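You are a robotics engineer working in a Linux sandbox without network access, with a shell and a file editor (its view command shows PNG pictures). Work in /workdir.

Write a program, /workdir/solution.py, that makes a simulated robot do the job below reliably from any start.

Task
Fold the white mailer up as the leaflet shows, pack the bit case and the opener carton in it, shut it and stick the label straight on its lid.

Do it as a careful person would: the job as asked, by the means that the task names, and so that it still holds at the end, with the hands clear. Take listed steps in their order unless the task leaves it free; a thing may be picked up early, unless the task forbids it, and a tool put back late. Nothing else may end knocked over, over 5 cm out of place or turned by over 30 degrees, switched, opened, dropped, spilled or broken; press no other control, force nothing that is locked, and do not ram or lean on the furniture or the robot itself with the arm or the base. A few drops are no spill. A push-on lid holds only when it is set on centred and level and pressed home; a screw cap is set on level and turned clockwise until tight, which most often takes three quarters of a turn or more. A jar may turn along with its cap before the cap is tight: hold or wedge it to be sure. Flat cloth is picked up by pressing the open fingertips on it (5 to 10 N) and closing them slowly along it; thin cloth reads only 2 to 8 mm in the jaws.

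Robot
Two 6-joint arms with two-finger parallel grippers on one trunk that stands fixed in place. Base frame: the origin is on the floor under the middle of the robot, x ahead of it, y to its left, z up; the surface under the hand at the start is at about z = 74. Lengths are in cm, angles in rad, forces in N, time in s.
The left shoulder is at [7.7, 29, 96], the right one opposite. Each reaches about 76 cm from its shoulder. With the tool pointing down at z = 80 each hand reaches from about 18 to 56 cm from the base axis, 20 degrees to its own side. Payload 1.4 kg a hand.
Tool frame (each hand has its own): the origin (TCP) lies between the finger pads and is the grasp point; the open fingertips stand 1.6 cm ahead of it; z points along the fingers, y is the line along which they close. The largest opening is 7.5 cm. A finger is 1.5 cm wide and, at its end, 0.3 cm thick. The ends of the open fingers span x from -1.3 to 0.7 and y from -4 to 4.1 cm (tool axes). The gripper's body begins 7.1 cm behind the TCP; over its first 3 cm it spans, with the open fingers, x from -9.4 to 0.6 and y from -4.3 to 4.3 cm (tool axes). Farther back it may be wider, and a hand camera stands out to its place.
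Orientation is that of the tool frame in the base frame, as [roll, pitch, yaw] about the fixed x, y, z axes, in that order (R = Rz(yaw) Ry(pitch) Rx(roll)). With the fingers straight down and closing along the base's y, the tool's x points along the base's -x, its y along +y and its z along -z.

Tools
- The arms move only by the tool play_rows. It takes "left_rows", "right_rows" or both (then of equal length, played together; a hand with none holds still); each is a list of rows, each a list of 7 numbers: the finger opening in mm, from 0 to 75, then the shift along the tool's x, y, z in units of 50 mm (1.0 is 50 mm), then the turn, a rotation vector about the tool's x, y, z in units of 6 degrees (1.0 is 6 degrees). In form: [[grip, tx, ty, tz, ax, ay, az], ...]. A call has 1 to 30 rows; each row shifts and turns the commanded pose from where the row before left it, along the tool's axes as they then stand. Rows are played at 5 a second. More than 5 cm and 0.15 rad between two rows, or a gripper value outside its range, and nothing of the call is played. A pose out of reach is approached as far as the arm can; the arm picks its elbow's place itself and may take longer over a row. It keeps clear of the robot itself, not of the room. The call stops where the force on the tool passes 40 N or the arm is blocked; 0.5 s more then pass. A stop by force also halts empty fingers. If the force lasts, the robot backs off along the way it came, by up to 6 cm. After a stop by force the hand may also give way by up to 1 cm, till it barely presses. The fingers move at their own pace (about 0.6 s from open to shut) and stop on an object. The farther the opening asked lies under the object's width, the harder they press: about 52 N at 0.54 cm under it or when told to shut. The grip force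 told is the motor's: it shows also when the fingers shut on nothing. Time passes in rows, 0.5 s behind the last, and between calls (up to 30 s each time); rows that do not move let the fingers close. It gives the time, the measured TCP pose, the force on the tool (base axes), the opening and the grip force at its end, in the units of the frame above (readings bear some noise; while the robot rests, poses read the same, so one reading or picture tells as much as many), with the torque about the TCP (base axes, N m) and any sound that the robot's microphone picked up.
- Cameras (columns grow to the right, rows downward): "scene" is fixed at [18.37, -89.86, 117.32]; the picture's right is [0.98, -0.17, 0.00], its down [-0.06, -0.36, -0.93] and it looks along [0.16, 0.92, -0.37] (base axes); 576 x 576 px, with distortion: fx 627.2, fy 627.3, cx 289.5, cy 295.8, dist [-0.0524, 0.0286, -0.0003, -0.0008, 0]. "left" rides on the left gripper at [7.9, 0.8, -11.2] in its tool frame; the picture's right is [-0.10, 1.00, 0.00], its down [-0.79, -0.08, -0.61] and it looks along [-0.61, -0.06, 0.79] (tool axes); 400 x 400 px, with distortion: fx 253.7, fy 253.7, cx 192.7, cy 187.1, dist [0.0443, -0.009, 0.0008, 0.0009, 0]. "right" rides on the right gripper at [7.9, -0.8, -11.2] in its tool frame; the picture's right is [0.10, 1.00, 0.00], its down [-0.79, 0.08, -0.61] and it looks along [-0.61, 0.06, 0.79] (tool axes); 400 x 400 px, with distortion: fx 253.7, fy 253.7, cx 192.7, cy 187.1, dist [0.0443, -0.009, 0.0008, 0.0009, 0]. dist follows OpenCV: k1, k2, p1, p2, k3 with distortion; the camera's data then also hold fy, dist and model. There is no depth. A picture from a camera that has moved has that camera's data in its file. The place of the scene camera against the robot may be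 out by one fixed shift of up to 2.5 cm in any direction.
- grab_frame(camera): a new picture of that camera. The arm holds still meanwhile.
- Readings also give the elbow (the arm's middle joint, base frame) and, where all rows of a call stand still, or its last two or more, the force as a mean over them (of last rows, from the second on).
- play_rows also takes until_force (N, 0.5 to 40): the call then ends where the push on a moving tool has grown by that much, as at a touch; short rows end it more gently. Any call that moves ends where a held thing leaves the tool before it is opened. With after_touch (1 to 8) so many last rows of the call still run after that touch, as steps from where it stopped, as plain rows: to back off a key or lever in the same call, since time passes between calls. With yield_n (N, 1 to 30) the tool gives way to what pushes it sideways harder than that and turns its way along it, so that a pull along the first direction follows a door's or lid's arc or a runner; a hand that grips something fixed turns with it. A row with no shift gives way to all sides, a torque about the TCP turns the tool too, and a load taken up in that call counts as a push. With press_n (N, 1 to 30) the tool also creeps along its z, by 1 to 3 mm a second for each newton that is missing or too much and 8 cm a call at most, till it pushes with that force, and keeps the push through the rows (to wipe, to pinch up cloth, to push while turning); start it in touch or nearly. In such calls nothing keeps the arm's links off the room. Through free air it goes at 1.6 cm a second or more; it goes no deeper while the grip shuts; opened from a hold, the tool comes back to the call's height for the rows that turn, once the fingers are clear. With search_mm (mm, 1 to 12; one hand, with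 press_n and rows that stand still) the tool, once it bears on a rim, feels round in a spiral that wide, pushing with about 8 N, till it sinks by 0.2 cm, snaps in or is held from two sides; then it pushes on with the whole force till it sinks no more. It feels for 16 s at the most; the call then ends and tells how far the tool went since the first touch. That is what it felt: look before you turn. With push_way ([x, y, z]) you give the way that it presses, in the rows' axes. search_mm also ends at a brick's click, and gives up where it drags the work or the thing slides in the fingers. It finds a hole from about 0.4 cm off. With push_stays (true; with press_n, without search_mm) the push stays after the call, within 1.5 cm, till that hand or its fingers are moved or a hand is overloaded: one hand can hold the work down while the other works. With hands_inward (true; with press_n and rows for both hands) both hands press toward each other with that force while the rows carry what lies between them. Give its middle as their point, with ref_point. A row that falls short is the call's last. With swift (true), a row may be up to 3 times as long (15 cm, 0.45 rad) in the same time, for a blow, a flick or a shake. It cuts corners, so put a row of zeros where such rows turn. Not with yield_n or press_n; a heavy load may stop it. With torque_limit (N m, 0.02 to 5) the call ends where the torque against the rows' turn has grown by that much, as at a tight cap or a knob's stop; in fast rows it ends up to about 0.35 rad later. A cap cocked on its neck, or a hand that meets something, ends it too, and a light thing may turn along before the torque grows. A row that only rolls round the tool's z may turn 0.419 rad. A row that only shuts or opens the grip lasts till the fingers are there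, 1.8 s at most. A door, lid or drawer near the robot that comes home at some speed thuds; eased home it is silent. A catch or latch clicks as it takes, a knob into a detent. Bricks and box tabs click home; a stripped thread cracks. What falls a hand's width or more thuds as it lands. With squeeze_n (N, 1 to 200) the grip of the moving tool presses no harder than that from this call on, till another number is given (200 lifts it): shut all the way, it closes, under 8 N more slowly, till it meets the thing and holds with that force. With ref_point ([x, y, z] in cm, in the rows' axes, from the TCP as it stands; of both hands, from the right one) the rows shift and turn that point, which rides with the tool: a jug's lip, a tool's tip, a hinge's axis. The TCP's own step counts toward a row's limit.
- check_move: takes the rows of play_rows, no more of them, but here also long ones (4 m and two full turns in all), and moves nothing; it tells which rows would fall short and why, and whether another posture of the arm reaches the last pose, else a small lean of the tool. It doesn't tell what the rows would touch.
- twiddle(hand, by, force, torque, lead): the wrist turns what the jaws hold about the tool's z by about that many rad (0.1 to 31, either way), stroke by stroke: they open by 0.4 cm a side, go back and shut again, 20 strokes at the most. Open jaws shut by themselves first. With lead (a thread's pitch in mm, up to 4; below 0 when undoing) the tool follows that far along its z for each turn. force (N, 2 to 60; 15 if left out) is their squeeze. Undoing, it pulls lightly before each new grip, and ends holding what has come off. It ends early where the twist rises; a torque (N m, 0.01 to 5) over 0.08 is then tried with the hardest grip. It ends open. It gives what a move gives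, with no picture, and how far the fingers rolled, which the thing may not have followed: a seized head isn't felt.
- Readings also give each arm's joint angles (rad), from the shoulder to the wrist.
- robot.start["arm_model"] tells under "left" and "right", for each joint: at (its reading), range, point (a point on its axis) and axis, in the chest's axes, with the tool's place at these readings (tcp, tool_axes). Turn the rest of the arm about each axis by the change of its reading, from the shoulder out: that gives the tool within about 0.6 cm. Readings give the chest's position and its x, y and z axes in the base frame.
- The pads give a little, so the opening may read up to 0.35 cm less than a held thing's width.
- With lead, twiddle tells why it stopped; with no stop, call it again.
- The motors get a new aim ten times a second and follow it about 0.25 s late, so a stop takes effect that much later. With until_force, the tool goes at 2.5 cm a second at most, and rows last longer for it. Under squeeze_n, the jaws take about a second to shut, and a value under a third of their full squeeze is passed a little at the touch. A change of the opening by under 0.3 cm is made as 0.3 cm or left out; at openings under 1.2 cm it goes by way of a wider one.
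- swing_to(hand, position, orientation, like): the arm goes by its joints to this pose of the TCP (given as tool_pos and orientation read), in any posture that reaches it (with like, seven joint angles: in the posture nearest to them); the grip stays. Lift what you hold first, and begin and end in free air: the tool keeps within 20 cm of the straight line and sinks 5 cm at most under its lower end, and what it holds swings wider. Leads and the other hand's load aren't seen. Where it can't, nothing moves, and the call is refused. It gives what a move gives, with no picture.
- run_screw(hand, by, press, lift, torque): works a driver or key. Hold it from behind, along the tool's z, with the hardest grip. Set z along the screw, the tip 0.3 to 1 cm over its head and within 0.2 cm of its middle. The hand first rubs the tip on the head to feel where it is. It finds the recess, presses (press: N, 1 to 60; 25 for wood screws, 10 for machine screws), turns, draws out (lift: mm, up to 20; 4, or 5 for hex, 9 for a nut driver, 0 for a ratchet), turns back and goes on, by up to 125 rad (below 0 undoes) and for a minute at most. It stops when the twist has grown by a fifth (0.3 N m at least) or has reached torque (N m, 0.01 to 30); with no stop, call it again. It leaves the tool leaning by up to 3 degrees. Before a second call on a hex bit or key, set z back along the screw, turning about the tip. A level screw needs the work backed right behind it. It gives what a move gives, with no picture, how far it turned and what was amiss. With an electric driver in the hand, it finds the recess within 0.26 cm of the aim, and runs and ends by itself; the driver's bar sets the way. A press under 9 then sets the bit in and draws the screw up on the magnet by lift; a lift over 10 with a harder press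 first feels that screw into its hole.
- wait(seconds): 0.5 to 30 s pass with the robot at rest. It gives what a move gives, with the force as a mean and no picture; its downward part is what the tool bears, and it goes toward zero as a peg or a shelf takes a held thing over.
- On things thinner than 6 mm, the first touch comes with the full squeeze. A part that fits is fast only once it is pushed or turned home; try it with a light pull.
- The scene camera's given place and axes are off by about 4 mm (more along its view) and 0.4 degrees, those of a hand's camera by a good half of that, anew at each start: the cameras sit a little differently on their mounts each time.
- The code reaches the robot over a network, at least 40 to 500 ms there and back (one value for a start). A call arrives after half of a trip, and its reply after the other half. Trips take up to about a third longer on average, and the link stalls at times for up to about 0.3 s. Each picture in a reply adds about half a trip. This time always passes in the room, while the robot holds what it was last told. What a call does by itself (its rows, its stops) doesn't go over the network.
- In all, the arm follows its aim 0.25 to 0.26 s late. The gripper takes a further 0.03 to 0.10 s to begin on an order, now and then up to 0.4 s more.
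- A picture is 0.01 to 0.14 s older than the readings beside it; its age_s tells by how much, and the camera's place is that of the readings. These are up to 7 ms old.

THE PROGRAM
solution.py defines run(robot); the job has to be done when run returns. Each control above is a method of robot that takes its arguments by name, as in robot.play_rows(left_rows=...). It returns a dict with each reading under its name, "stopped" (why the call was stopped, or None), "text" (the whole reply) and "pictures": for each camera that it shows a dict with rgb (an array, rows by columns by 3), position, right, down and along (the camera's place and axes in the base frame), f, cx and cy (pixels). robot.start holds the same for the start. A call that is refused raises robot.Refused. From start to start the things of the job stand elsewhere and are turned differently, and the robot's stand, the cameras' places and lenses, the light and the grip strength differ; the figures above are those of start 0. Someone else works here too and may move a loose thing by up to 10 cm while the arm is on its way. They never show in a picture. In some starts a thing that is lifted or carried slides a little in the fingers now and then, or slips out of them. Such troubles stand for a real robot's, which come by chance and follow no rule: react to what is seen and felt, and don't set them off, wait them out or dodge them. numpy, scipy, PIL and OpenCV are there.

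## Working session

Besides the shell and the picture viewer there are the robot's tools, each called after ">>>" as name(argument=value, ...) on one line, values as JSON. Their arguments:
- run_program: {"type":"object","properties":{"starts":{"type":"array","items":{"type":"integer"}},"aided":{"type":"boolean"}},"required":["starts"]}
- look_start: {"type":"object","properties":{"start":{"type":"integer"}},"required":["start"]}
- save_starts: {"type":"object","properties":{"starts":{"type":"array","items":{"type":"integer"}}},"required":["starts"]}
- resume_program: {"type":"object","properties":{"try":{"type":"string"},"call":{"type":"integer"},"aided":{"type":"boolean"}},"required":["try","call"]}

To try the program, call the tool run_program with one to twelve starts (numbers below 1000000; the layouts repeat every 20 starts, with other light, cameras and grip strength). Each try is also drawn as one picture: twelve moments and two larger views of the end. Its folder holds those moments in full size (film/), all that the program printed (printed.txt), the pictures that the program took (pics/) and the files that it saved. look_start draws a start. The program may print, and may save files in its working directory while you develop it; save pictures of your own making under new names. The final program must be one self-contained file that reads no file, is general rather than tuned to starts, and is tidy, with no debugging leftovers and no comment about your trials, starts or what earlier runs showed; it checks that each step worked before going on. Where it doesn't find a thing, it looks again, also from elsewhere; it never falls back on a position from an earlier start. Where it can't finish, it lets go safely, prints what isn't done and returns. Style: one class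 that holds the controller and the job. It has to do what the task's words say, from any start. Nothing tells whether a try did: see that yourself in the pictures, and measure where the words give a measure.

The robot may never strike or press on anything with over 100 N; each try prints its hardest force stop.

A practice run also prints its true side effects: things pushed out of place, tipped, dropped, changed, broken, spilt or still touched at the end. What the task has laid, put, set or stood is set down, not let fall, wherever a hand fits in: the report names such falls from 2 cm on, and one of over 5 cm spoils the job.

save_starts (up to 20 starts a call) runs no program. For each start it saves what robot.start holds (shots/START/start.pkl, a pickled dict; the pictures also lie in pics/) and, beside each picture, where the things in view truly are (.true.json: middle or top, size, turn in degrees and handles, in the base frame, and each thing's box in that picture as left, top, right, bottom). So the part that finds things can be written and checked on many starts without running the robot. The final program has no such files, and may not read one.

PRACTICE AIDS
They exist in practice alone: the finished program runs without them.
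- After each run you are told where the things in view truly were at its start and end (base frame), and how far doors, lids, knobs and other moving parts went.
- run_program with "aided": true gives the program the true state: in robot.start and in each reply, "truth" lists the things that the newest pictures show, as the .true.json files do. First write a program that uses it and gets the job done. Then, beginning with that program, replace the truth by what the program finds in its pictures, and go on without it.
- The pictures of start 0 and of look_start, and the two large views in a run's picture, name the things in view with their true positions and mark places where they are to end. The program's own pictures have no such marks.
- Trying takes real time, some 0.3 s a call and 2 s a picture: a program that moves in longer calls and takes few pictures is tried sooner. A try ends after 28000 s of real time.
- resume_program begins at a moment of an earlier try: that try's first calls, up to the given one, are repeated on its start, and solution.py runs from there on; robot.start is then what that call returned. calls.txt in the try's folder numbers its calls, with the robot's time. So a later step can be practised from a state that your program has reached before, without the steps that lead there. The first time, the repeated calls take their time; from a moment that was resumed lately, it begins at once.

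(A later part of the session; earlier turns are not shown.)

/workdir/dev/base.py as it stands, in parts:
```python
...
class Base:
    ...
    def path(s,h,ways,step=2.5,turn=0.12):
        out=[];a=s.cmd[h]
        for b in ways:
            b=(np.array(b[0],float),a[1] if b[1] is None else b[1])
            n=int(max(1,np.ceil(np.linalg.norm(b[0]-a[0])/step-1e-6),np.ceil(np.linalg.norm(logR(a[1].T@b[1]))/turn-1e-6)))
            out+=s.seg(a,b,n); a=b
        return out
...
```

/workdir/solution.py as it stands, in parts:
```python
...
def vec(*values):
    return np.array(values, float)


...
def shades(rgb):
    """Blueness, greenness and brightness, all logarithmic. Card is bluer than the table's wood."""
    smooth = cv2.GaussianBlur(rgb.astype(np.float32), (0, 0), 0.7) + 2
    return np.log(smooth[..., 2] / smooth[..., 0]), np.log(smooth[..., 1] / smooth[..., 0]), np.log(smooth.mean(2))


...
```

View /workdir/tmp/p224.png

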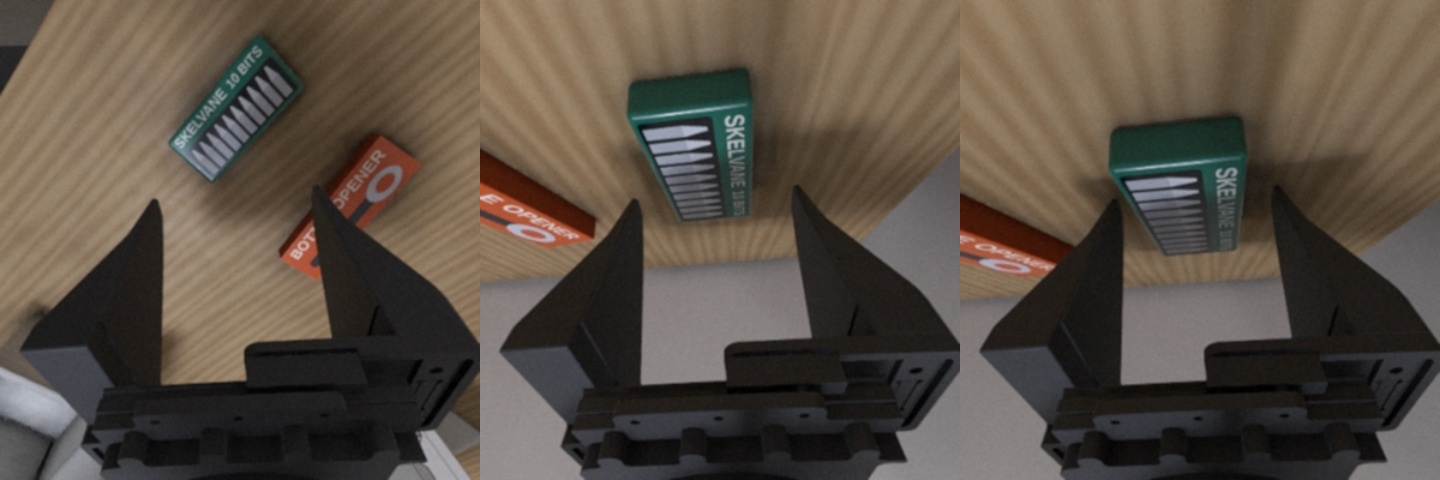

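```bash
cd /workdir && grep -n "def shoot" -A32 solution.py | sed -n 1,70p; grep -n "^SIZES\|^ITEMS\|^LEVELS\|^PACKING\|^TABLE" -A1 solution.py; cat runs/141_start224/pics/470_left.json | head -c 900; echo; sed -n 60,200p dev/dbg.py; cat dev/stub.py; cat build.sh sum.sh lg.sh dev/ed.py
```

```text
1096:    def shoot(self, camera):
1097-        return self.develop(camera, self.robot.grab_frame(camera=camera)['pictures'][camera])
1098-
1099-    def withdraw(self, *hands, to=LOOKOUT):
1100-        """Open the hands and take them to where their cameras overlook the mailer, short of a wall on the left."""
1101-        def route(hand):
1102-            way = sided(hand, *to)
1103-            return self.swing(hand, shifted(way, y=min(0, 31 - to_base(self.box, way[0])[1])))
1104-
1105-        self.move({hand: route(hand) for hand in hands}, grip=75, step=4, free=True)
1106-
1107:    def shoot_past_fingers(self, camera):
1108-        """A shot in which the camera's own fingers are blacked out."""
1109-        shot = self.shoot(camera)
1110-        if camera in HANDS:
1111-            tips = TIP + np.outer((-0.5, 0.5), self.opening(camera) * EY)
1112-            first, last = np.sort(project({**shot, **shot['mount']}, tips)[:, 0]).astype(int)
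1113-            shot['light'][262:] = shot['light'][140:, :first + 8] = shot['light'][140:, last - 8:] = -5
1114-        return shot
1115-
1116-    def look(self, doubts=None, steady=False):
1117-        """Bring the box frame and the folds up to date; if the view is poor, the idle hands look from elsewhere."""
1118-        idle = [hand for hand in HANDS if self.grips[hand] == 75]
1119-        for station in (None, *OTHER_LOOKOUTS):
1120-            if station and idle:
1121-                self.withdraw(*idle, to=station)
1122-            prior = dict(self.folds, x=self.box[0], y=self.box[1], yaw=self.box[2])
1123-            shots = [self.shoot_past_fingers(camera) for camera in self.errors]
1124-            state = fit_mailer(shots, prior, doubts or {}, steady)
1125-            if state:
1126-                self.box, self.folds = frame_of(state), {name: state[name] for name in PANELS}
1127-                self.carton_offset = carton_offset(shots, self.box)
1128-                return
1129-        self.expect(False, 'the mailer is not seen clearly')
1130-
1131-    def look_flat(self):
1132-        """Find the flat blank again near where it was."""
1133-        self.withdraw(*HANDS)
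1134-        shots = [self.shoot(camera) for camera in self.errors]
1135-        frame, area = match_blank(shots, self.box, 16, 24)
1136-        if area > 800:
1137-            self.box = frame
1138-        else:
1139-            self.find_blank()
20:TABLE = 74.0
21-ORIGIN = np.zeros(3)
--
185:SIZES = {'bit case': vec(10, 4.8, 1.9), 'opener carton': vec(12.8, 4.2, 1.8), 'label': vec(8, 5.8, 0)}
186:LEVELS = {'bit case': CARD, 'opener carton': CARD + SIZES['bit case'][2]}    # the carton lies on the case
187:PACKING_PLACE = vec(0.3, -0.25, 0)
188-LABEL_HEIGHT, LABEL_SLANT = 7.5, 27    # how high the label lies on its feeder, and how steeply it is laid down
--
857:ITEMS = {'bit case': 20, 'opener carton': 10}
858-LABEL_GRIP = -2.5
{"position": [31.99, 34.02, 81.84], "right": [-0.9932, 0.1089, 0.0408], "down": [0.0781, 0.3648, 0.9278], "along": [0.0862, 0.9247, -0.3708], "f": 253.7, "cx": 192.7, "cy": 187.1, "fy": 253.7, "dist": [0.0443, -0.009, 0.0008, 0.0009, 0], "model": "radial", "age_s": 0.111}
        r=s.reading; t=f"{s.robot.n} [{r['clock']:.0f}] {s.where()}"
        for h in hands:
            p,R=s.tip(h); a=s.aim(h); t+=f" {h[0].upper()}{p} e{p-a[0]} F{(rot_z(-s.box[2])@r[h+'_contact_force']).round().astype(int)} o{r[h+'_opening']}"
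        odd=[l[:130] for l in r['text'].split('\n') if not l.startswith(('left_','right_','chest','clock','stops so far','truth')) and 'joints allow' not in l and 'changed by as much' not in l and l.strip()]
        log(re.sub(r'\[ +','[',re.sub(r'  +',' ',t)),s.report(),*(['!!',stop] if stop else []),*odd)
        s.trace.append(dict(n=s.robot.n,stage=s.stage,where=s.where(),box=s.box.copy(),tips={h:s.tip(h,ORIGIN) for h in HANDS},open={h:s.opening(h) for h in HANDS},state=s.true_state() if s.aided else None,
            things={k:s.robot.truth[k] for k in SIZES if k in s.robot.fresh},reading={k:v for k,v in r.items() if k not in('pictures','truth','text')}))
    def play(s,path,**o):
        stop=super().play(path,**o); s.log_call(list(path[0]),stop); return stop
    def wait(s,t): super().wait(t); s.log_call([])
    def shoot(s,c):
        shot=super().shoot(c); s.shots.append(shot); s.fresh_truth=getattr(s,'fresh_truth',set())|s.robot.fresh; return shot
    def dump(s,tag,**kw):
        slim=[{k:v for k,v in x.items() if k not in('hue','green','light')} for x in s.shots]; s.shots=[]; s.nlook+=1
        pickle.dump(dict(shots=slim,stage=s.stage,where=s.where(),hues=s.wood_hues,errors=s.errors,truth=s.true_state() if s.aided else None,fresh=s.fresh_truth,things={k:s.robot.truth.get(k) for k in SIZES},anchor=s.anchor,
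            tips={h:s.tip(h,ORIGIN) for h in HANDS},open={h:s.opening(h) for h in HANDS},**kw),open(f'{tag}_{s.robot.n:03d}.pkl','wb')); s.fresh_truth=set()
    def survey(s,stations):
        s.shots=[]; cal=job.calibrate
        def spy(*a):
            out=cal(*a); log('misfits',[m['camera'][0] for m,*_ in a[0]],out[2]); return out
        job.calibrate=spy
        try: super().survey(stations)
        finally: job.calibrate=cal; s.dump('survey',box=s.box.copy())
        if s.aided: s.anchor=(s.true_box(),s.box.copy()); log('anchor',s.anchor)
        for h in HANDS: log(h,np.degrees(s.errors[h][:6]),s.errors[h][6:]/ERROR_SPREAD[6:])
    def find(s,hand,name,near=None):
        s.shots=[]
        try:
            f=super().find(hand,name,near)
            if s.aided and name in s.robot.truth:
                t=s.robot.truth[name]; g=s.mine(vec(*t['centre'][:2],t['yaw']+90*(name=='label'))); log('found',name,f,'error',(f-g)[:2].round(2).tolist(),round(wrap(f[2]-g[2],180),1),'pictures',len(s.shots))
            return f
        finally: s.dump('find',name=name)
    def look(s,doubts=None,steady=False):
        s.shots=[]; prior=dict(s.folds,x=s.box[0],y=s.box[1],yaw=s.box[2]); fe,mo=job.fit_edges,job.match_outline; q=[]
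        def spy(*a):
            out=fe(*a); q.append(f'{(np.abs(out[2])<0.7).sum()}/{len(out[2])}'); return out
        def spy2(*a):
            out=mo(*a); q.append(f'w{out[1]:.2f}'); return out
        job.fit_edges,job.match_outline=spy,spy2
        try: super().look(doubts,steady)
        finally:
            job.fit_edges,job.match_outline=fe,mo; s.dump('look',prior=prior,doubts=doubts,result=dict(s.folds,x=s.box[0],y=s.box[1],yaw=s.box[2]))
            t=f"{s.robot.n} LOOK {s.where()} {s.box} "+' '.join(f'{SHORT[k]}{v:.0f}' for k,v in s.folds.items() if k in SHORT and abs(v-prior[k])>2.5)+' '+' '.join(q)+(f' off{s.carton_offset:.1f}' if getattr(s,'carton_offset',0) else '')
            if s.aided:
                st=s.true_state(); t+=f' ERR {s.box-frame_of(st)} '+' '.join(f'{SHORT[k]}{s.folds[k]-st[k]:+.0f}' for k in NAME if k in st and abs(s.folds[k]-st[k])>3.5)
            log(re.sub(r'\[ +','[',re.sub(r'  +',' ',t)))
    def attempt(s,name,*actions):
        def wrapped(a):
            def f():
                try: a()
                except (RuntimeError,s.robot.Refused) as e:
                    log('!!!! FAIL',name,e,[f'{x.name}:{x.lineno}' for x in traceback.extract_tb(e.__traceback__)[1:] if x.name not in PLUMB]); pickle.dump(s.trace,open('trace.pkl','wb'))
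                    s.shots=[]; s.shoot('scene'); s.dump('fail'); raise
            return f
        return super().attempt(name,*map(wrapped,actions))
    def steps(s): return [x for x,k in zip(super().steps(),KEYS) if k in s.todo]
    def complete(s,name,*a):
        s.stage=KEYS[[x[0] for x in MailerJob.steps(s)].index(name)]; s.save(s.stage); return super().complete(name,*a)
    def measure_hold(s,hold):
        s.shots=[]; out=super().measure_hold(hold); n=len(s.shots); s.dump('hold'); t=s.robot.truth.get('label'); p,R=s.tip(RIGHT,ORIGIN); F=R@label_axes(0,hold[2]).T
        log('HOLD',hold,out,'pictures',n,*(['true skew',round(np.degrees(np.arctan2(F[1,0],F[0,0]))+hold[2]-(t['yaw']+90),1),t['centre'],t['tilt'],p] if t else [])); return out
    def label_grasp(s,label):
        out=super().label_grasp(label); log('GRASP',out); return out
    def label_on_lid(s):
        try: return super().label_on_lid()
        finally:
            s.dump('done')
            if s.aided: t=s.robot.truth['label']; b=s.true_box(); log('LABEL',to_frame(b,t['centre']),round(wrap(t['yaw']+90-b[2],180),1),t['tilt'])
    def look_flat(s):
        super().look_flat(); s.shots=[]; log('FLAT',s.box,s.report())
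    def save(s,name):
        d={k:v for k,v in s.__dict__.items() if k not in('robot','trace','shots','reading')}
        pickle.dump((d,s.robot.n,s.robot.truth),open(f'ck_{name}.pkl','wb')); pickle.dump(s.trace,open('trace.pkl','wb')); log('==',name,'call',s.robot.n)
    def load(s,run,name):
        d,s.robot.n,s.robot.truth=pickle.load(open(f'/workdir/runs/{run}/ck_{name}.pkl','rb')); s.robot.upd(s.robot.start); s.__dict__.update(d); s.fresh_truth=set()
def run_stages(robot,resume=None,upto='rub',cls=Dbg,begin=None,**attrs):
    j=cls(robot); first=0
    if resume: j.load(*resume); first=KEYS.index(begin or resume[1])
    j.__dict__.update(attrs); j.todo=KEYS[first:KEYS.index(upto)+1]
    try: j.run(); j.save('end')
    except Exception as e:
        log(traceback.format_exc()[-900:]); print('CRASH',j.stage,repr(e)); pickle.dump(j.trace,open('trace.pkl','wb'))

class Watch(Dbg):
    """keeps the truth fresh with scene pictures in the named methods"""
    watch=('swing_lid',)
    def play(s,path,**o):
        stop=MailerJob.play(s,path,**o)
        if s.where().split(':')[0] in s.watch: r=s.reading; s.robot.grab_frame(camera='scene'); s.reading=r
        s.log_call(list(path[0]),stop); return stop

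class WatchLabel(Dbg):
    def play(s,path,**o):
        stop=MailerJob.play(s,path,**o); on=s.where().split(':')[0] in ('lay_label',)
        if on: r=s.reading; s.robot.grab_frame(camera='left'); s.robot.grab_frame(camera='scene'); s.reading=r
        s.log_call(list(path[0]),stop)
        if on and s.aided:
            t=s.robot.truth['label']; b=s.true_box(); log('    label',to_frame(b,t['centre']),round(wrap(t['yaw']+90-b[2],180),1),t['tilt'],t['size'])
        return stop
import sys; sys.path.insert(0,'/workdir/dev')
from dbg import run_stages
def run(robot): run_stages(robot)
#!/bin/bash
cd /workdir; cat src/[0-9]_*.py > dev/job.py
#!/bin/bash
# sum.sh RUN : stages, failures and label result for every start of a run
for d in /workdir/runs/$1_start*; do echo "## ${d##*/}: $(grep '^==' $d/log.txt | awk '{printf "%s:%s ",$2,$4}')"; grep -h '^!!!!\|^LABEL\|^HOLD\|^GRASP\|leant\|thud\|Traceback' $d/log.txt | cut -c1-${W:-190} | head -${N:-12}; done
#!/bin/bash
# lg.sh RUN START FROM [TO]
sed -n "/^== $3 /,/^== ${4:-zzz} /p" /workdir/runs/$1_start$2/log.txt | grep -v '^misfits\|^$' | sed 's/\. / /g; s/\.\]/]/g; s/-0 /0 /g; s/-0\]/0]/g; s/ e\[0 0 0 *\]//g' | cut -c1-${W:-200}
def sub(f,a,b):
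    f='/workdir/'+f; s=open(f).read(); assert s.count(a)==1,(f,a,s.count(a)); open(f,'w').write(s.replace(a,b))
def between(f,a,b,new):
    f='/workdir/'+f; s=open(f).read(); assert s.count(a)==1,(f,a,s.count(a)); i=s.index(a); j=s.index(b,i+1); open(f,'w').write(s[:i]+new+s[j:])
G,V,C,S='src/1_geometry.py','src/2_vision.py','src/3_control.py','src/4_steps.py'
```

```bash
cd /workdir && sed -n 872,1010p solution.py
```

```text
class MailerJob:
    def __init__(self, robot):
        self.robot = robot
        self.reading = robot.start
        self.errors = {LEFT: np.zeros(24), RIGHT: np.zeros(24), 'scene': np.zeros(6)}
        self.sightings, self.blank_frames = [], []
        self.wood_hues = {camera: [] for camera in self.errors}
        self.box, self.flat_place, self.table_front = ORIGIN.copy(), None, 21
        self.folds = dict.fromkeys(PANELS, 0.0)
        self.items = {}
        self.carried = self.label_hold = None
        self.clicks = self.carton_offset = 0
        self.grips = {hand: 10 * self.opening(hand) for hand in HANDS}
        self.commanded, self.aims = {}, {}
        for hand in HANDS:
            self.rest(hand)

    # ------------------------------------------------------------ controller

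    @staticmethod
    def expect(condition, complaint):
        if not condition:
            raise RuntimeError(complaint)

    def opening(self, hand):
        return self.reading[f'{hand}_opening']

    def read_pose(self, hand):
        return (vec(*self.reading[f'{hand}_tool_pos']),
                Rotation.from_euler('xyz', self.reading[f'{hand}_orientation']).as_matrix())

    def corrected(self, hand, tcp, axes):
        q = inverse(hand, tcp, axes)[0]
        return true_pose(hand, q, gravity_torques(hand, q), self.errors[hand])

    def tip(self, hand, frame=None):
        """The way at which the hand is, in the given frame or the box frame."""
        frame = self.box if frame is None else frame
        tcp, axes = self.corrected(hand, *self.read_pose(hand))
        return to_frame(frame, tcp + axes @ TIP), rot_z(-frame[2]) @ axes

    def aim(self, hand, frame=None):
        """The way to which the hand was last sent, without its force."""
        frame = self.box if frame is None else frame
        return to_frame(frame, self.aims[hand][0]), rot_z(-frame[2]) @ self.aims[hand][1]

    def rest(self, hand):
        """Take the place where the hand is as the start of its next move."""
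        self.commanded[hand] = self.read_pose(hand)
        self.aims[hand] = way_to_base(ORIGIN, self.tip(hand, ORIGIN))

    def command_for(self, hand, tip, axes, force):
        """The pose to ask for so that the soft, misreading arm stands at the tip pose and exerts the force."""
        goal = tip - axes @ TIP
        tcp, turn = goal, axes
        for _ in range(3):
            got = self.corrected(hand, tcp, turn)
            tcp, turn = tcp + goal - got[0], axes @ got[1].T @ turn
        if not force.any():
            return tcp, turn
        q = inverse(hand, tcp, turn)[0]
        _, _, points, directions = forward(hand, q)
        torques = np.cross(directions, tcp + turn @ TIP - points) @ force / 100
        return forward(hand, q + torques / JOINT_STIFFNESS)[:2]

    def slack(self, hand, ways, frame):
        """How much room (rad) the joints have at these ways; less near the trunk or far aside, where a wall may be."""
        poses = [self.command_for(hand, *way_to_base(frame, way)) for way in ways]
        aside = max(abs(tcp - axes @ WRIST_TO_TCP)[1] for tcp, axes in poses)
        room = min(min(inverse(hand, *pose)[1], trunk_gap(*pose) / 12) for pose in poses)
        return min(room, 0.25) - max(aside - 41, 0) / 100

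    def rows_to(self, poses):
        """Rows for each hand that lead from its commanded pose to the given one."""
        gaps = np.array([gap(self.commanded[hand], pose) for hand, pose in poses.items()])
        count = int((gaps / (4.9, 0.147)).max()) + 1
        rows = {hand: [] for hand in poses}
        for hand, pose in poses.items():
            first = last = self.commanded[hand]
            for i in range(count):
                now = blend(first, pose, (i + 1) / count)
                shift, turn = (now[0] - last[0]) @ last[1], rotation_vector(last[1].T @ now[1])
                rows[hand].append(np.r_[self.grips[hand], shift / 5, np.degrees(turn) / 6].tolist())
                last = now
            self.commanded[hand] = pose
        return rows

    def play(self, path, **options):
        """Play a list of {hand: pose}. Returns why it stopped early, or None; a stop relaxes both arms."""
        parts = [self.rows_to(poses) for poses in path]
        rows = {hand: [row for part in parts for row in part[hand]] for hand in path[0]}
        for first in range(0, max(map(len, rows.values())), 30):
            self.reading = self.robot.play_rows(
                **{f'{hand}_rows': rows[hand][first:first + 30] for hand in rows}, **options)
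            self.clicks += str(self.reading.get('heard')).count('click')
            stop = self.reading['stopped'] or ('out of reach' if 'out of reach' in self.reading['text'] else None)
            if self.reading['stopped']:
                self.commanded = {hand: self.read_pose(hand) for hand in HANDS}
            if stop:
                for hand in rows:
                    self.rest(hand)
                return str(stop)
        return None

    def move(self, routes, grip=None, step=2.5, free=False, frame=None, loaded=False, **options):
        """Take the hands through their ways together; a shorter route waits at its end.

        After a move through free air, part of the lag that is left is made up in the next move.
        A loaded move ends where the held thing leaves the hand.
        """
        frame = self.box if frame is None else frame
        path = []
        for leg in range(max(map(len, routes.values()))):
            goals = {hand: way_to_base(frame, ways[min(leg, len(ways) - 1)]) for hand, ways in routes.items()}
            count = 1
            for hand, goal in goals.items():
                distance, turn = gap(self.aims[hand], goal)
                load = np.linalg.norm(goal[2] - self.aims[hand][2])
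                count = max(count, *np.ceil([distance / step, (turn + 0.012 * load) / 0.12, load / 5]).astype(int))
            path += [{hand: within_reach(hand, *self.command_for(hand, *blend(self.aims[hand], goal, (i + 1) / count)))
                      for hand, goal in goals.items()} for i in range(count)]
            self.aims.update(goals)
        if grip is not None:
            self.grips.update(dict.fromkeys(routes, float(np.clip(grip, 0, 75))))
        stop = self.play(path, **options)
        while stop and ('held thing' in stop or (free and stop == 'out of reach')):
            if loaded:
                return self.wait(0.5)
            behind = [sum(gap(self.commanded[hand], poses[hand])[0] for hand in routes) for poses in path]
            path = path[np.argmin(behind) + 1:]
            stop = path and self.play(path, **options)
        self.expect(not stop, f'a move was stopped ({stop})')
        self.aims.update(goals)
        if free:
            for hand in routes:
                poses = self.commanded[hand], self.read_pose(hand)
                self.commanded[hand] = blend(*poses, 0.6 / max(gap(*poses)[0], 1))

    def go(self, hand, *ways, **options):
```

```bash
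cd /workdir && sed -n 1078,1097p solution.py && cat > tmp/chk224.py <<'E'
import sys,json,cv2,numpy as np
sys.path.insert(0,'dev'); from job import *
np.set_printoptions(suppress=True,precision=2)
def load(f,hue0=None):
    j=json.load(open(f+'.json')); rgb=cv2.imread(f+'.png')[...,::-1]
    shot=dict(eye=vec(*j['position']),axes=np.array([j['right'],j['down'],j['along']]).T,f=j['f'],fy=j['fy'],cx=j['cx'],cy=j['cy'],dist=j['dist'],rgb=rgb)
    return shot
if __name__=='__main__':
    out=[]
    for n in (466,468,470):
        s=load(f'runs/141_start224/pics/{n}_left'); h,g,l=shades(s['rgb'])
        print(n, s['eye'], s['axes'][:,2])
        out.append(np.hstack([s['rgb'][...,::-1],cv2.applyColorMap(np.clip((g+0.3)*255/0.9,0,255).astype(np.uint8),cv2.COLORMAP_JET)]))
        for r in range(100,215,10): print(r, g[r,225].round(2), l[r,225].round(2), end=' | ')
        print()
    cv2.imwrite('tmp/g224.png',np.vstack(out[1:]))
E
python3 tmp/chk224.py
```

```text
        mount = {'camera': camera, 'eye': vec(*picture['position']), 'axes': left @ right}
        if camera in HANDS:
            tcp, axes = self.read_pose(camera)
            q = inverse(camera, tcp, axes)[0]
            mount.update(eye=(mount['eye'] - tcp) @ axes, axes=axes.T @ mount['axes'],
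                         joints=q, torques=gravity_torques(camera, q))
        shot = {'fy': picture['f'], 'dist': np.zeros(5), **picture, 'mount': mount, 'table front': self.table_front}
        shot['eye'], shot['axes'] = camera_pose(mount, self.errors[camera])
        hue, shot['green'], shot['light'] = shades(picture['rgb'])
        hues, wood = self.wood_hues[camera], wood_hue(shot, hue)
        if wood is not None and len(hues) < 9:
            hues.append(wood)
        shot['hue'] = hue - (np.median(hues) if hues else -0.4)
        table = (np.abs(shot['hue']) < 0.12) & (shot['light'] > np.log(35))
        for shade, usual in (('green', -0.2), ('light', np.log(110))):
            shot[shade] -= np.median(shot[shade][table]) if table.sum() > 500 else usual
        return shot

    def shoot(self, camera):
        return self.develop(camera, self.robot.grab_frame(camera=camera)['pictures'][camera])
466 [32.74 48.59 99.95] [ 0.27 -0.31 -0.91]
100 0.37 3.82 | 110 -0.19 4.0 | 120 -0.21 4.09 | 130 -0.2 4.18 | 140 -0.22 4.22 | 150 -0.21 4.21 | 160 -0.23 4.22 | 170 -0.21 4.28 | 180 -0.19 4.43 | 190 -0.18 4.63 | 200 -0.14 4.77 | 210 -0.15 4.81 | 
468 [31.79 33.92 84.29] [ 0.09  0.92 -0.37]
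100 0.6 4.06 | 110 0.55 4.08 | 120 0.41 4.13 | 130 0.26 4.12 | 140 0.16 4.05 | 150 0.11 4.11 | 160 0.07 4.14 | 170 -0.01 4.21 | 180 -0.16 4.3 | 190 -0.17 4.68 | 200 -0.19 4.65 | 210 -0.17 4.71 | 
470 [31.99 34.02 81.84] [ 0.09  0.92 -0.37]
100 0.51 3.43 | 110 0.53 3.59 | 120 0.55 3.62 | 130 0.53 4.15 | 140 0.12 4.81 | 150 0.09 4.8 | 160 0.19 4.3 | 170 0.1 4.32 | 180 0.07 4.34 | 190 0.12 4.05 | 200 0.04 4.37 | 210 -0.14 4.63 | 
```

```bash
cd /workdir && sed -n 1266,1300p solution.py; grep -n "def pack\b\|def pack(" solution.py; sed -n '/def pack(/,/def peel/p' solution.py
```

```text
    def clear_table(self):
        """Set the things to be packed aside if they lie where the mailer will be folded."""
        def corners(name, frame):
            return to_base(frame, SIZES[name] * list(itertools.product((-.5, 0, .5), (-.5, .5), (0,))))[:, :2]

        places = self.items
        places.update({name: self.find(LEFT, name, places.get(name)) for name in ITEMS})
        for (name, other), wish in zip(itertools.permutations(ITEMS), ((36, 34, 0), (49, 34, 0))):
            if corners(name, places[name])[:, 1].min() > 30:
                continue
            taken = np.vstack([corners(other, places[other]), to_base(self.box, RIM_POINTS)[:, :2]])
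            sites = [vec(x, *site) for x in range(35, 56, 2) for site in ((35, 0), (39, 0), (37.5, 90))]
            site = max(sites, key=lambda site: min(np.linalg.norm(
                corners(name, site)[:, None] - taken, axis=2).min(), 3.3) - 0.03 * np.abs(site - wish).sum())
            axes, site = self.pick(name, site)
            self.carry(self.swing(LEFT, (3.7 * EZ, axes), site), site)
            self.set_down(site, 0)

    def slide(self, target):
        """Slide the flat blank towards the target frame, with the fingertips of both hands on its side flaps."""
        def touch(hand, part=0, z=0):
            point, axes = sided(hand, (3.5, 12, CARD + 0.3 + z), -60, 8, 0)
            return to_base(self.box + (target - self.box) * part, point) - TABLE * EZ, axes

        def dragged(hand):
            ways = [touch(hand, part) for part in np.linspace(0, 1.15, 6)]
            lead = (ways[-1][0] - ways[0][0]) / max(gap(ways[0], ways[-1])[0], 1)
            return [shifted(way, *1.5 * lead) for way in ways]

        self.both(lambda hand: self.swing(hand, touch(hand, z=6), ORIGIN) + [touch(hand, z=1.2)],
                  grip=0, step=4, free=True, frame=ORIGIN)
        self.both(lambda hand: [touch(hand)] * 6, frame=ORIGIN, press_n=3)
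        self.both(dragged, step=1.2, frame=ORIGIN, press_n=3)
        self.box = target.copy()
        for hand in HANDS:
1679:    def pack(self, name):
    def pack(self, name):
        self.stand_box()
        self.withdraw(RIGHT, to=PARKED)
        if np.linalg.norm(self.items[name][:2] - self.box[:2]) > 7:
            axes, place = self.pick(name, self.packing_place())
            beside = to_frame(place, to_base(self.box, (-2, 20.5, 3.7))), axes
            self.carry([*self.swing(LEFT, beside, place), shifted(beside, z=6), (9.7 * EZ, axes)], place)
            self.set_down(place, LEVELS[name])
        else:
            self.fly(LEFT, (12 * EZ, tool(-90, 0)), grip=75)
        seen = spot(self.shoot(LEFT), name, LEVELS[name])
        self.go(LEFT, shifted(self.aim(LEFT), x=-1, y=18), step=4, free=True)
        if not seen or np.linalg.norm(seen[0][:2] - self.box[:2]) > 5:
            self.items[name] = vec(*to_base(self.box, 20 * EY)[:2], 0)
            self.expect(False, f'the {name} is not in the box')

    def centre_carton(self):
        """Take the packed carton by its sides and shift it to the middle, where the lid's wings pass its ends."""
        name, place, axes = 'opener carton', self.packing_place(), tool(0, 22)

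        def way(share, z):
            return vec(-share * self.carton_offset, 0, LEVELS[name] + z), axes

        approach = [(to_frame(place, to_base(self.box, point)), axes) for point in ((-4, 14, 13), (-3, 0, 12))]
        self.withdraw(RIGHT, to=PARKED)
        self.fly(LEFT, *approach, way(0, 6), grip=66, frame=place)
        seen = spot(self.shoot(LEFT), name, LEVELS[name])
        self.expect(seen and abs(wrap(seen[0][2] - place[2], 180)) < 20, f'the {name} does not lie along the box')
        carton = vec(*to_base(place, to_frame(place, (*seen[0][:2], TABLE)) * EY)[:2], place[2])
        carton[2] += wrap(seen[0][2] - place[2], 180)
        self.go(LEFT, way(0.5, 6), way(0.5, 0.7), step=0.5, frame=carton, until_force=15)
        self.grip_item(name)
        self.go(LEFT, way(0.4, 1.5), way(-0.5, 1.5), way(-0.5, 0.6), step=0.5, frame=place)
        self.set_grip(10 * self.opening(LEFT) + 10, LEFT, squeeze_n=200)
        self.go(LEFT, way(-0.5, 6), *approach[::-1], free=True, frame=place)
        self.withdraw(*HANDS)
        self.look()

    def crease_wings(self):
        """Pinch both wings and twist each in turn, while the other hand steadies the lid."""
        back, lid = self.lid_angles()

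        def wing(hand, angle, **offsets):
            return wing_pinch(hand, back, lid, angle, **offsets)

        self.both(lambda hand: self.swing(hand, wing(hand, 28, aside=3.5, along=11)) + [wing(hand, 28, aside=2)],
                  grip=75)
        self.both(lambda hand: [wing(hand, 28), wing(hand, 35)], step=1.2)
        self.set_grip(0, LEFT, RIGHT)
        self.expect(self.holds(LEFT) and self.holds(RIGHT), 'a hand missed its wing')
        self.move({LEFT: [wing(LEFT, angle) for angle in np.linspace(45, 120, 9)], RIGHT: [wing(RIGHT, 40)]})
        self.wait(3)
        self.move({LEFT: [wing(LEFT, angle) for angle in np.linspace(110, 45, 8)],
                   RIGHT: [wing(RIGHT, angle) for angle in np.linspace(40, 120, 9)]})
        self.wait(3)
        self.move({LEFT: [wing(LEFT, angle) for angle in np.linspace(50, 65, 6)],
                   RIGHT: [wing(RIGHT, angle) for angle in np.linspace(110, 65, 6)]})
        self.set_grip(30, LEFT, RIGHT)
        self.both(lambda hand: [wing(hand, 65, depth=8), wing(hand, 50, depth=10)], free=True)
        self.folds.update({'left wing': 62, 'right wing': 62})
        self.withdraw(*HANDS)
        self.look()

    def swing_lid(self, angle, rest, pull=0):
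        """Clamp both wings against the lid, so that they stay square, and bend the lid; it springs back to rest.

        Opening the lid pushes the box away, which a pull towards the robot makes up for.
        """
        back, lid = np.minimum(self.lid_angles(), 137)

        def clamp(places, grip=None, **options):
            ways = {hand: [wing_clamp(hand, back, *place, grip) for place in places] for hand in HANDS}
            self.both(lambda hand: [way for way, _ in ways[hand]], grip=ways[LEFT][-1][1], **options)

        clamp([(lid, 11.5, 3.5)], 55)
        clamp([(lid, 8.5, 3.5), (lid, 6.1, 3.3)], 55, step=1)
        for y, over in ((5.6, 2.8), (5, 2), (4.6, 1.3)):
            clamp([(lid, y, over)], step=0.5)
        for part in np.linspace(lid, angle, 13)[1:].reshape(3, 4):
            self.box[0] -= pull / 3
            clamp([(between, 4.6, 1.3) for between in part])
        self.wait(4)
        clamp([(angle + (rest - angle) * part, y, over)
               for part, y, over in ((0.2, 5.8, 2.8), (0.55, 8, 3.2), (0.7, 10, 3.2))], 40, step=1.2)
        self.both(lambda hand: [shifted(self.aim(hand), y=SIDE[hand], z=5)], free=True)
        self.folds.update({'back': 87, 'lid': rest - 87, 'left wing': 95, 'right wing': 95})
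        self.withdraw(*HANDS)
        self.look(WINGS_DOUBTS)

    def fold_wings(self):
        """Turn the wings in and leave the lid leaning forwards; if it leans that way already, open it first."""
        if self.folds['lid'] > 0:
            self.swing_lid(52, 70, self.box[0] + 2 - LAST_PLACE[0])
        elif self.folds['lid'] < -15:
            self.stand_box()
        if min(self.folds[f'{hand} wing'] for hand in HANDS) < 45:
            self.crease_wings()
        if abs(self.carton_offset) > 0.8:
            self.centre_carton()
        self.swing_lid(135, 105)
        self.expect(min(self.folds[f'{hand} wing'] for hand in HANDS) > 83, 'the wings spring back')
        self.expect(abs(self.carton_offset) < 1.1, 'the opener carton has slid under a wing')

    def lower_lid(self):
        """Lower the lid with the left hand while the right steers the tuck flap in behind the front wall."""
        back, lid, tuck = 88, self.lid_angles()[1], self.folds['tuck']
        start = tuck_push(back, lid, tuck, 1.2)
        self.move({LEFT: self.swing(LEFT, (vec(10, 12, 14), tool(-90, 45))) + [lid_push(back, lid, off=2.5)],
                   RIGHT: self.swing(RIGHT, shifted(start, y=-14, z=1)) + [shifted(start, y=-4, z=2)]},
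                  grip=0, free=True)
        self.go(RIGHT, shifted(start, z=0.7), *[tuck_push(back, angle, tuck + 0.35 * (angle - lid), 1.2)
                                                for angle in np.linspace(lid, 126, 5)], step=1)
        self.go(LEFT, lid_push(back, 122, off=2), lid_push(back, 122), lid_push(back, 128), step=0.8)
        self.move({LEFT: [lid_push(back, angle) for angle in (132, 136, 140)],
                   RIGHT: [tuck_push(back, angle, tuck + 8, 1.2) for angle in (130, 132, 134)]}, step=0.8)
        self.move({LEFT: [lid_push(back, 140)],
                   RIGHT: [tuck_push(back, 136, tuck - 12, 2.5), tuck_push(back, 139, tuck - 10),
                           *[tuck_push(back, 139, angle) for angle in np.linspace(tuck, 118, 6)]]}, step=0.7, free=True)
        for angle, bend, radius in ((142, 120, 3.8), (147, 120, 3.6), (152, 118, 3.3),
                                    (156, 114, 2.9), (159, 109, 2.5)):
            self.move({LEFT: [lid_push(back, angle + 1.5)], RIGHT: [tuck_push(back, angle, bend, radius)]},
                      step=0.5, free=True)
        self.go(RIGHT, shifted(self.aim(RIGHT), x=-2, z=0.6), (vec(-8, -8, 12), self.aim(RIGHT)[1]), step=1)

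    def shut(self):
        """Lower the lid, press it home and feel that it is down. A lid that has sprung out is creased anew."""
        if 30 < self.folds['lid'] < 59:
            self.fold_wings()
        if self.folds['lid'] < 59:
            self.lower_lid()
        else:
            self.fly(LEFT, (vec(2, 12, 15), tool(-90, 45)), lid_push(88, 135), lid_push(88, 150), grip=0)
        self.go(LEFT, *[lid_push(88, angle) for angle in (167, 174, 180)], lid_push(88, 180, 15), step=0.5)
        self.wait(6)
        down = self.tip(LEFT)[0][2] < LID_TOP + 0.95
        self.go(LEFT, *[lid_push(88, angle) for angle in (180, 170, 160, 130)], step=0.7)
        self.folds.update({'back': 89, 'lid': 92, 'tuck': 88, 'left wing': 90, 'right wing': 90})
        self.withdraw(*HANDS)
        self.look(LID_DOUBTS)
        self.expect(down and self.folds['lid'] > 82, 'the lid does not shut')

    # ------------------------------------------------------------ the label

    def label_grasp(self, label):
        """The droop and the hold that leave the right arm most room both to peel the label and to lay it."""
        def room(choice):
            droop, hold = choice
            grip = vec(LABEL_GRIP, 0, LABEL_HEIGHT), label_axes(droop, hold[2])
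            peel = [shifted(grip, x=x, z=z) for x, z in ((-4, 4), (-4, 0.8), (0, 0), (1, 8))]
            lay = [label_way(hold, 7), label_way(hold, 0.7), shifted(label_way(hold, 1.8), x=-3)]
            return min(self.slack(RIGHT, peel, label), self.slack(RIGHT, lay, self.box), 0.2) - droop / 500

        return max(((droop, vec(LABEL_GRIP, 0, skew)) for droop in range(25, 61, 5) for skew in range(10, 36, 5)),
                   key=room)

    def peel_label(self):
```

```bash
cd /workdir && ls runs/141_start232/pics | grep png | tail -75 | tr '\n' ' '; echo; sed -n '/def attempt/,$p' solution.py; sed -n '/def seat_tabs/,/def pack(/p' solution.py | tail -60
```

```text
373_left.png 378_left.png 384_left.png 387_left.png 388_right.png 389_scene.png 392_left.png 394_left.png 396_left.png 401_left.png 407_left.png 410_left.png 411_right.png 412_scene.png 425_left.png 426_right.png 427_scene.png 440_left.png 441_right.png 442_scene.png 446_left.png 447_right.png 448_scene.png 461_left.png 462_right.png 463_scene.png 466_left.png 473_left.png 474_right.png 475_scene.png 488_left.png 489_right.png 490_scene.png 507_left.png 508_right.png 509_scene.png 514_left.png 515_right.png 516_scene.png 522_left.png 523_right.png 524_scene.png 529_left.png 530_right.png 531_scene.png 537_left.png 538_right.png 539_scene.png 543_left.png 544_right.png 545_scene.png 551_left.png 552_right.png 553_scene.png 557_left.png 558_right.png 559_scene.png 565_left.png 566_right.png 567_scene.png 569_right.png 571_right.png 576_right.png 579_left.png 581_left.png 582_right.png 583_scene.png 594_left.png 596_left.png 597_right.png 598_scene.png 609_left.png 610_right.png 611_scene.png 613_left.png 
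    def attempt(self, name, *actions):
        try:
            for action in actions:
                action()
        except (RuntimeError, self.robot.Refused) as trouble:
            print(f'Trying to {name}: {trouble}.')
            return False
        return True

    def complete(self, name, step, doubts):
        """Do a step; after a failure, let go, see how things stand and take it up again."""
        def review():
            if doubts is not None:
                self.withdraw(*HANDS)
                self.look(doubts)

        return self.attempt(name, step) or any(self.attempt(name, self.let_go, review, step) for _ in range(5))

    def run(self):
        steps = self.steps()
        while steps and self.complete(*steps[0]):
            del steps[0]
        if steps:
            any(self.attempt('let go', self.let_go) for _ in range(3))
            print('Not done: ' + ', '.join(name for name, *_ in steps) + '.')


def run(robot):
    MailerJob(robot).run()
        if not self.holds(RIGHT):
            self.take_front_wall()
        self.go(RIGHT, front_pinch(92, 1))
        self.box = FIRST_PLACE + (1, 0, 0)
        self.go(RIGHT, front_pinch(92, 1), front_pinch(92, 15), step=1)

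    def hold_by_side(self, target=SECOND_PLACE):
        """The left hand, pinching the side wall, takes the box to the target frame and holds it down."""
        if not self.holds(LEFT, 0.6, 1.3):
            self.fly(LEFT, side_pinch(LEFT, 11), side_pinch(LEFT, 8), grip=35)
            self.go(LEFT, side_pinch(LEFT))
            self.pinch(LEFT, 'the side wall', 0.6, 1.3)
        if self.holds(RIGHT):
            self.go(RIGHT, front_pinch(90), grip=30)
            self.go(RIGHT, front_pinch(90, radius=9), (vec(-8, -16, 14), tool(45, 20)), free=True)
        elif target[1] < self.box[1]:
            self.fly(RIGHT, sided(RIGHT, *PARKED), frame=target)
        self.go(LEFT, side_pinch(LEFT, 3.6))
        self.box = target.copy()
        self.go(LEFT, side_pinch(LEFT, 3.6), side_pinch(LEFT), side_pinch(LEFT, force=12), step=2)
        self.expect(self.holds(LEFT, 0.6, 1.3), 'the side wall slipped from the fingers')

    # ------------------------------------------------------------ tuck flap, packing, wings, shutting

    def crease_tuck(self):
        self.withdraw(RIGHT, to=PARKED)
        self.hold_by_side(TUCK_PLACE)
        self.withdraw(RIGHT)
        self.look()
        back, lid = self.lid_angles()
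        self.fly(RIGHT, tuck_pinch(back, lid, 32, 4, -16), tuck_pinch(back, lid, 32, y=-11), grip=75, step=2.5)
        self.go(RIGHT, tuck_pinch(back, lid, 32), step=1.5)
        self.pinch(RIGHT, 'the tuck flap')
        self.go(RIGHT, *[tuck_pinch(back, lid + (47 - lid) * part, 32 + 78 * part) for part in np.linspace(0.1, 1, 10)])
        self.wait(3)
        self.go(RIGHT, *[tuck_pinch(back, 47 + (lid - 47) * part, 110 - 48 * part) for part in np.linspace(0.2, 1, 5)])
        self.set_grip(30, RIGHT)
        self.go(RIGHT, tuck_pinch(back, lid, 62, 5, -12), free=True)
        self.folds['tuck'] = 58
        self.withdraw(RIGHT)
        self.look({'tuck': (0, 20, 40, 60)})
        self.expect(self.folds['tuck'] > 45, 'the tuck flap springs back')

    def stand_box(self):
        """Leave the box standing in its last place, with both hands free to look at it."""
        self.withdraw(*[hand for hand in HANDS if not self.holds(hand, most=1.3)])
        if not self.holds(LEFT, most=1.3):
            self.look()
        if self.holds(LEFT, most=1.3) or (np.abs(self.box - LAST_PLACE) > (2.5, 3.5, 10)).any():
            self.hold_by_side(LAST_PLACE)
            self.go(LEFT, side_pinch(LEFT))
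            self.set_grip(35, LEFT)
            self.go(LEFT, side_pinch(LEFT, 11), free=True)
            self.withdraw(*HANDS)
            self.look()

    def packing_place(self):
        return vec(*to_base(self.box, PACKING_PLACE)[:2], self.box[2] - 90)

    def pack(self, name):
```

```bash
cd /workdir && python3 - <<'E'
import cv2, numpy as np
P='runs/141_start232/pics/'
def tile(n):
    im=cv2.imread(P+n+'.png')
    if 'scene' in n: im=cv2.resize(im[270:450,170:350],(320,320),interpolation=cv2.INTER_CUBIC)
    else: im=cv2.resize(im[20:300,60:340],(320,320))
    cv2.putText(im,n,(4,16),0,0.55,(0,255,255),2); return im
rows=[['407_left','440_left','466_left','473_left','488_left'],['489_right','490_scene','507_left','508_right','509_scene'],['522_left','524_scene','537_left','539_scene','553_scene'],['565_left','567_scene','609_left','610_right','611_scene']]
cv2.imwrite('tmp/p232.png',np.vstack([np.hstack([tile(n) for n in r]) for r in rows]))
E
```

```text
(no output)
```

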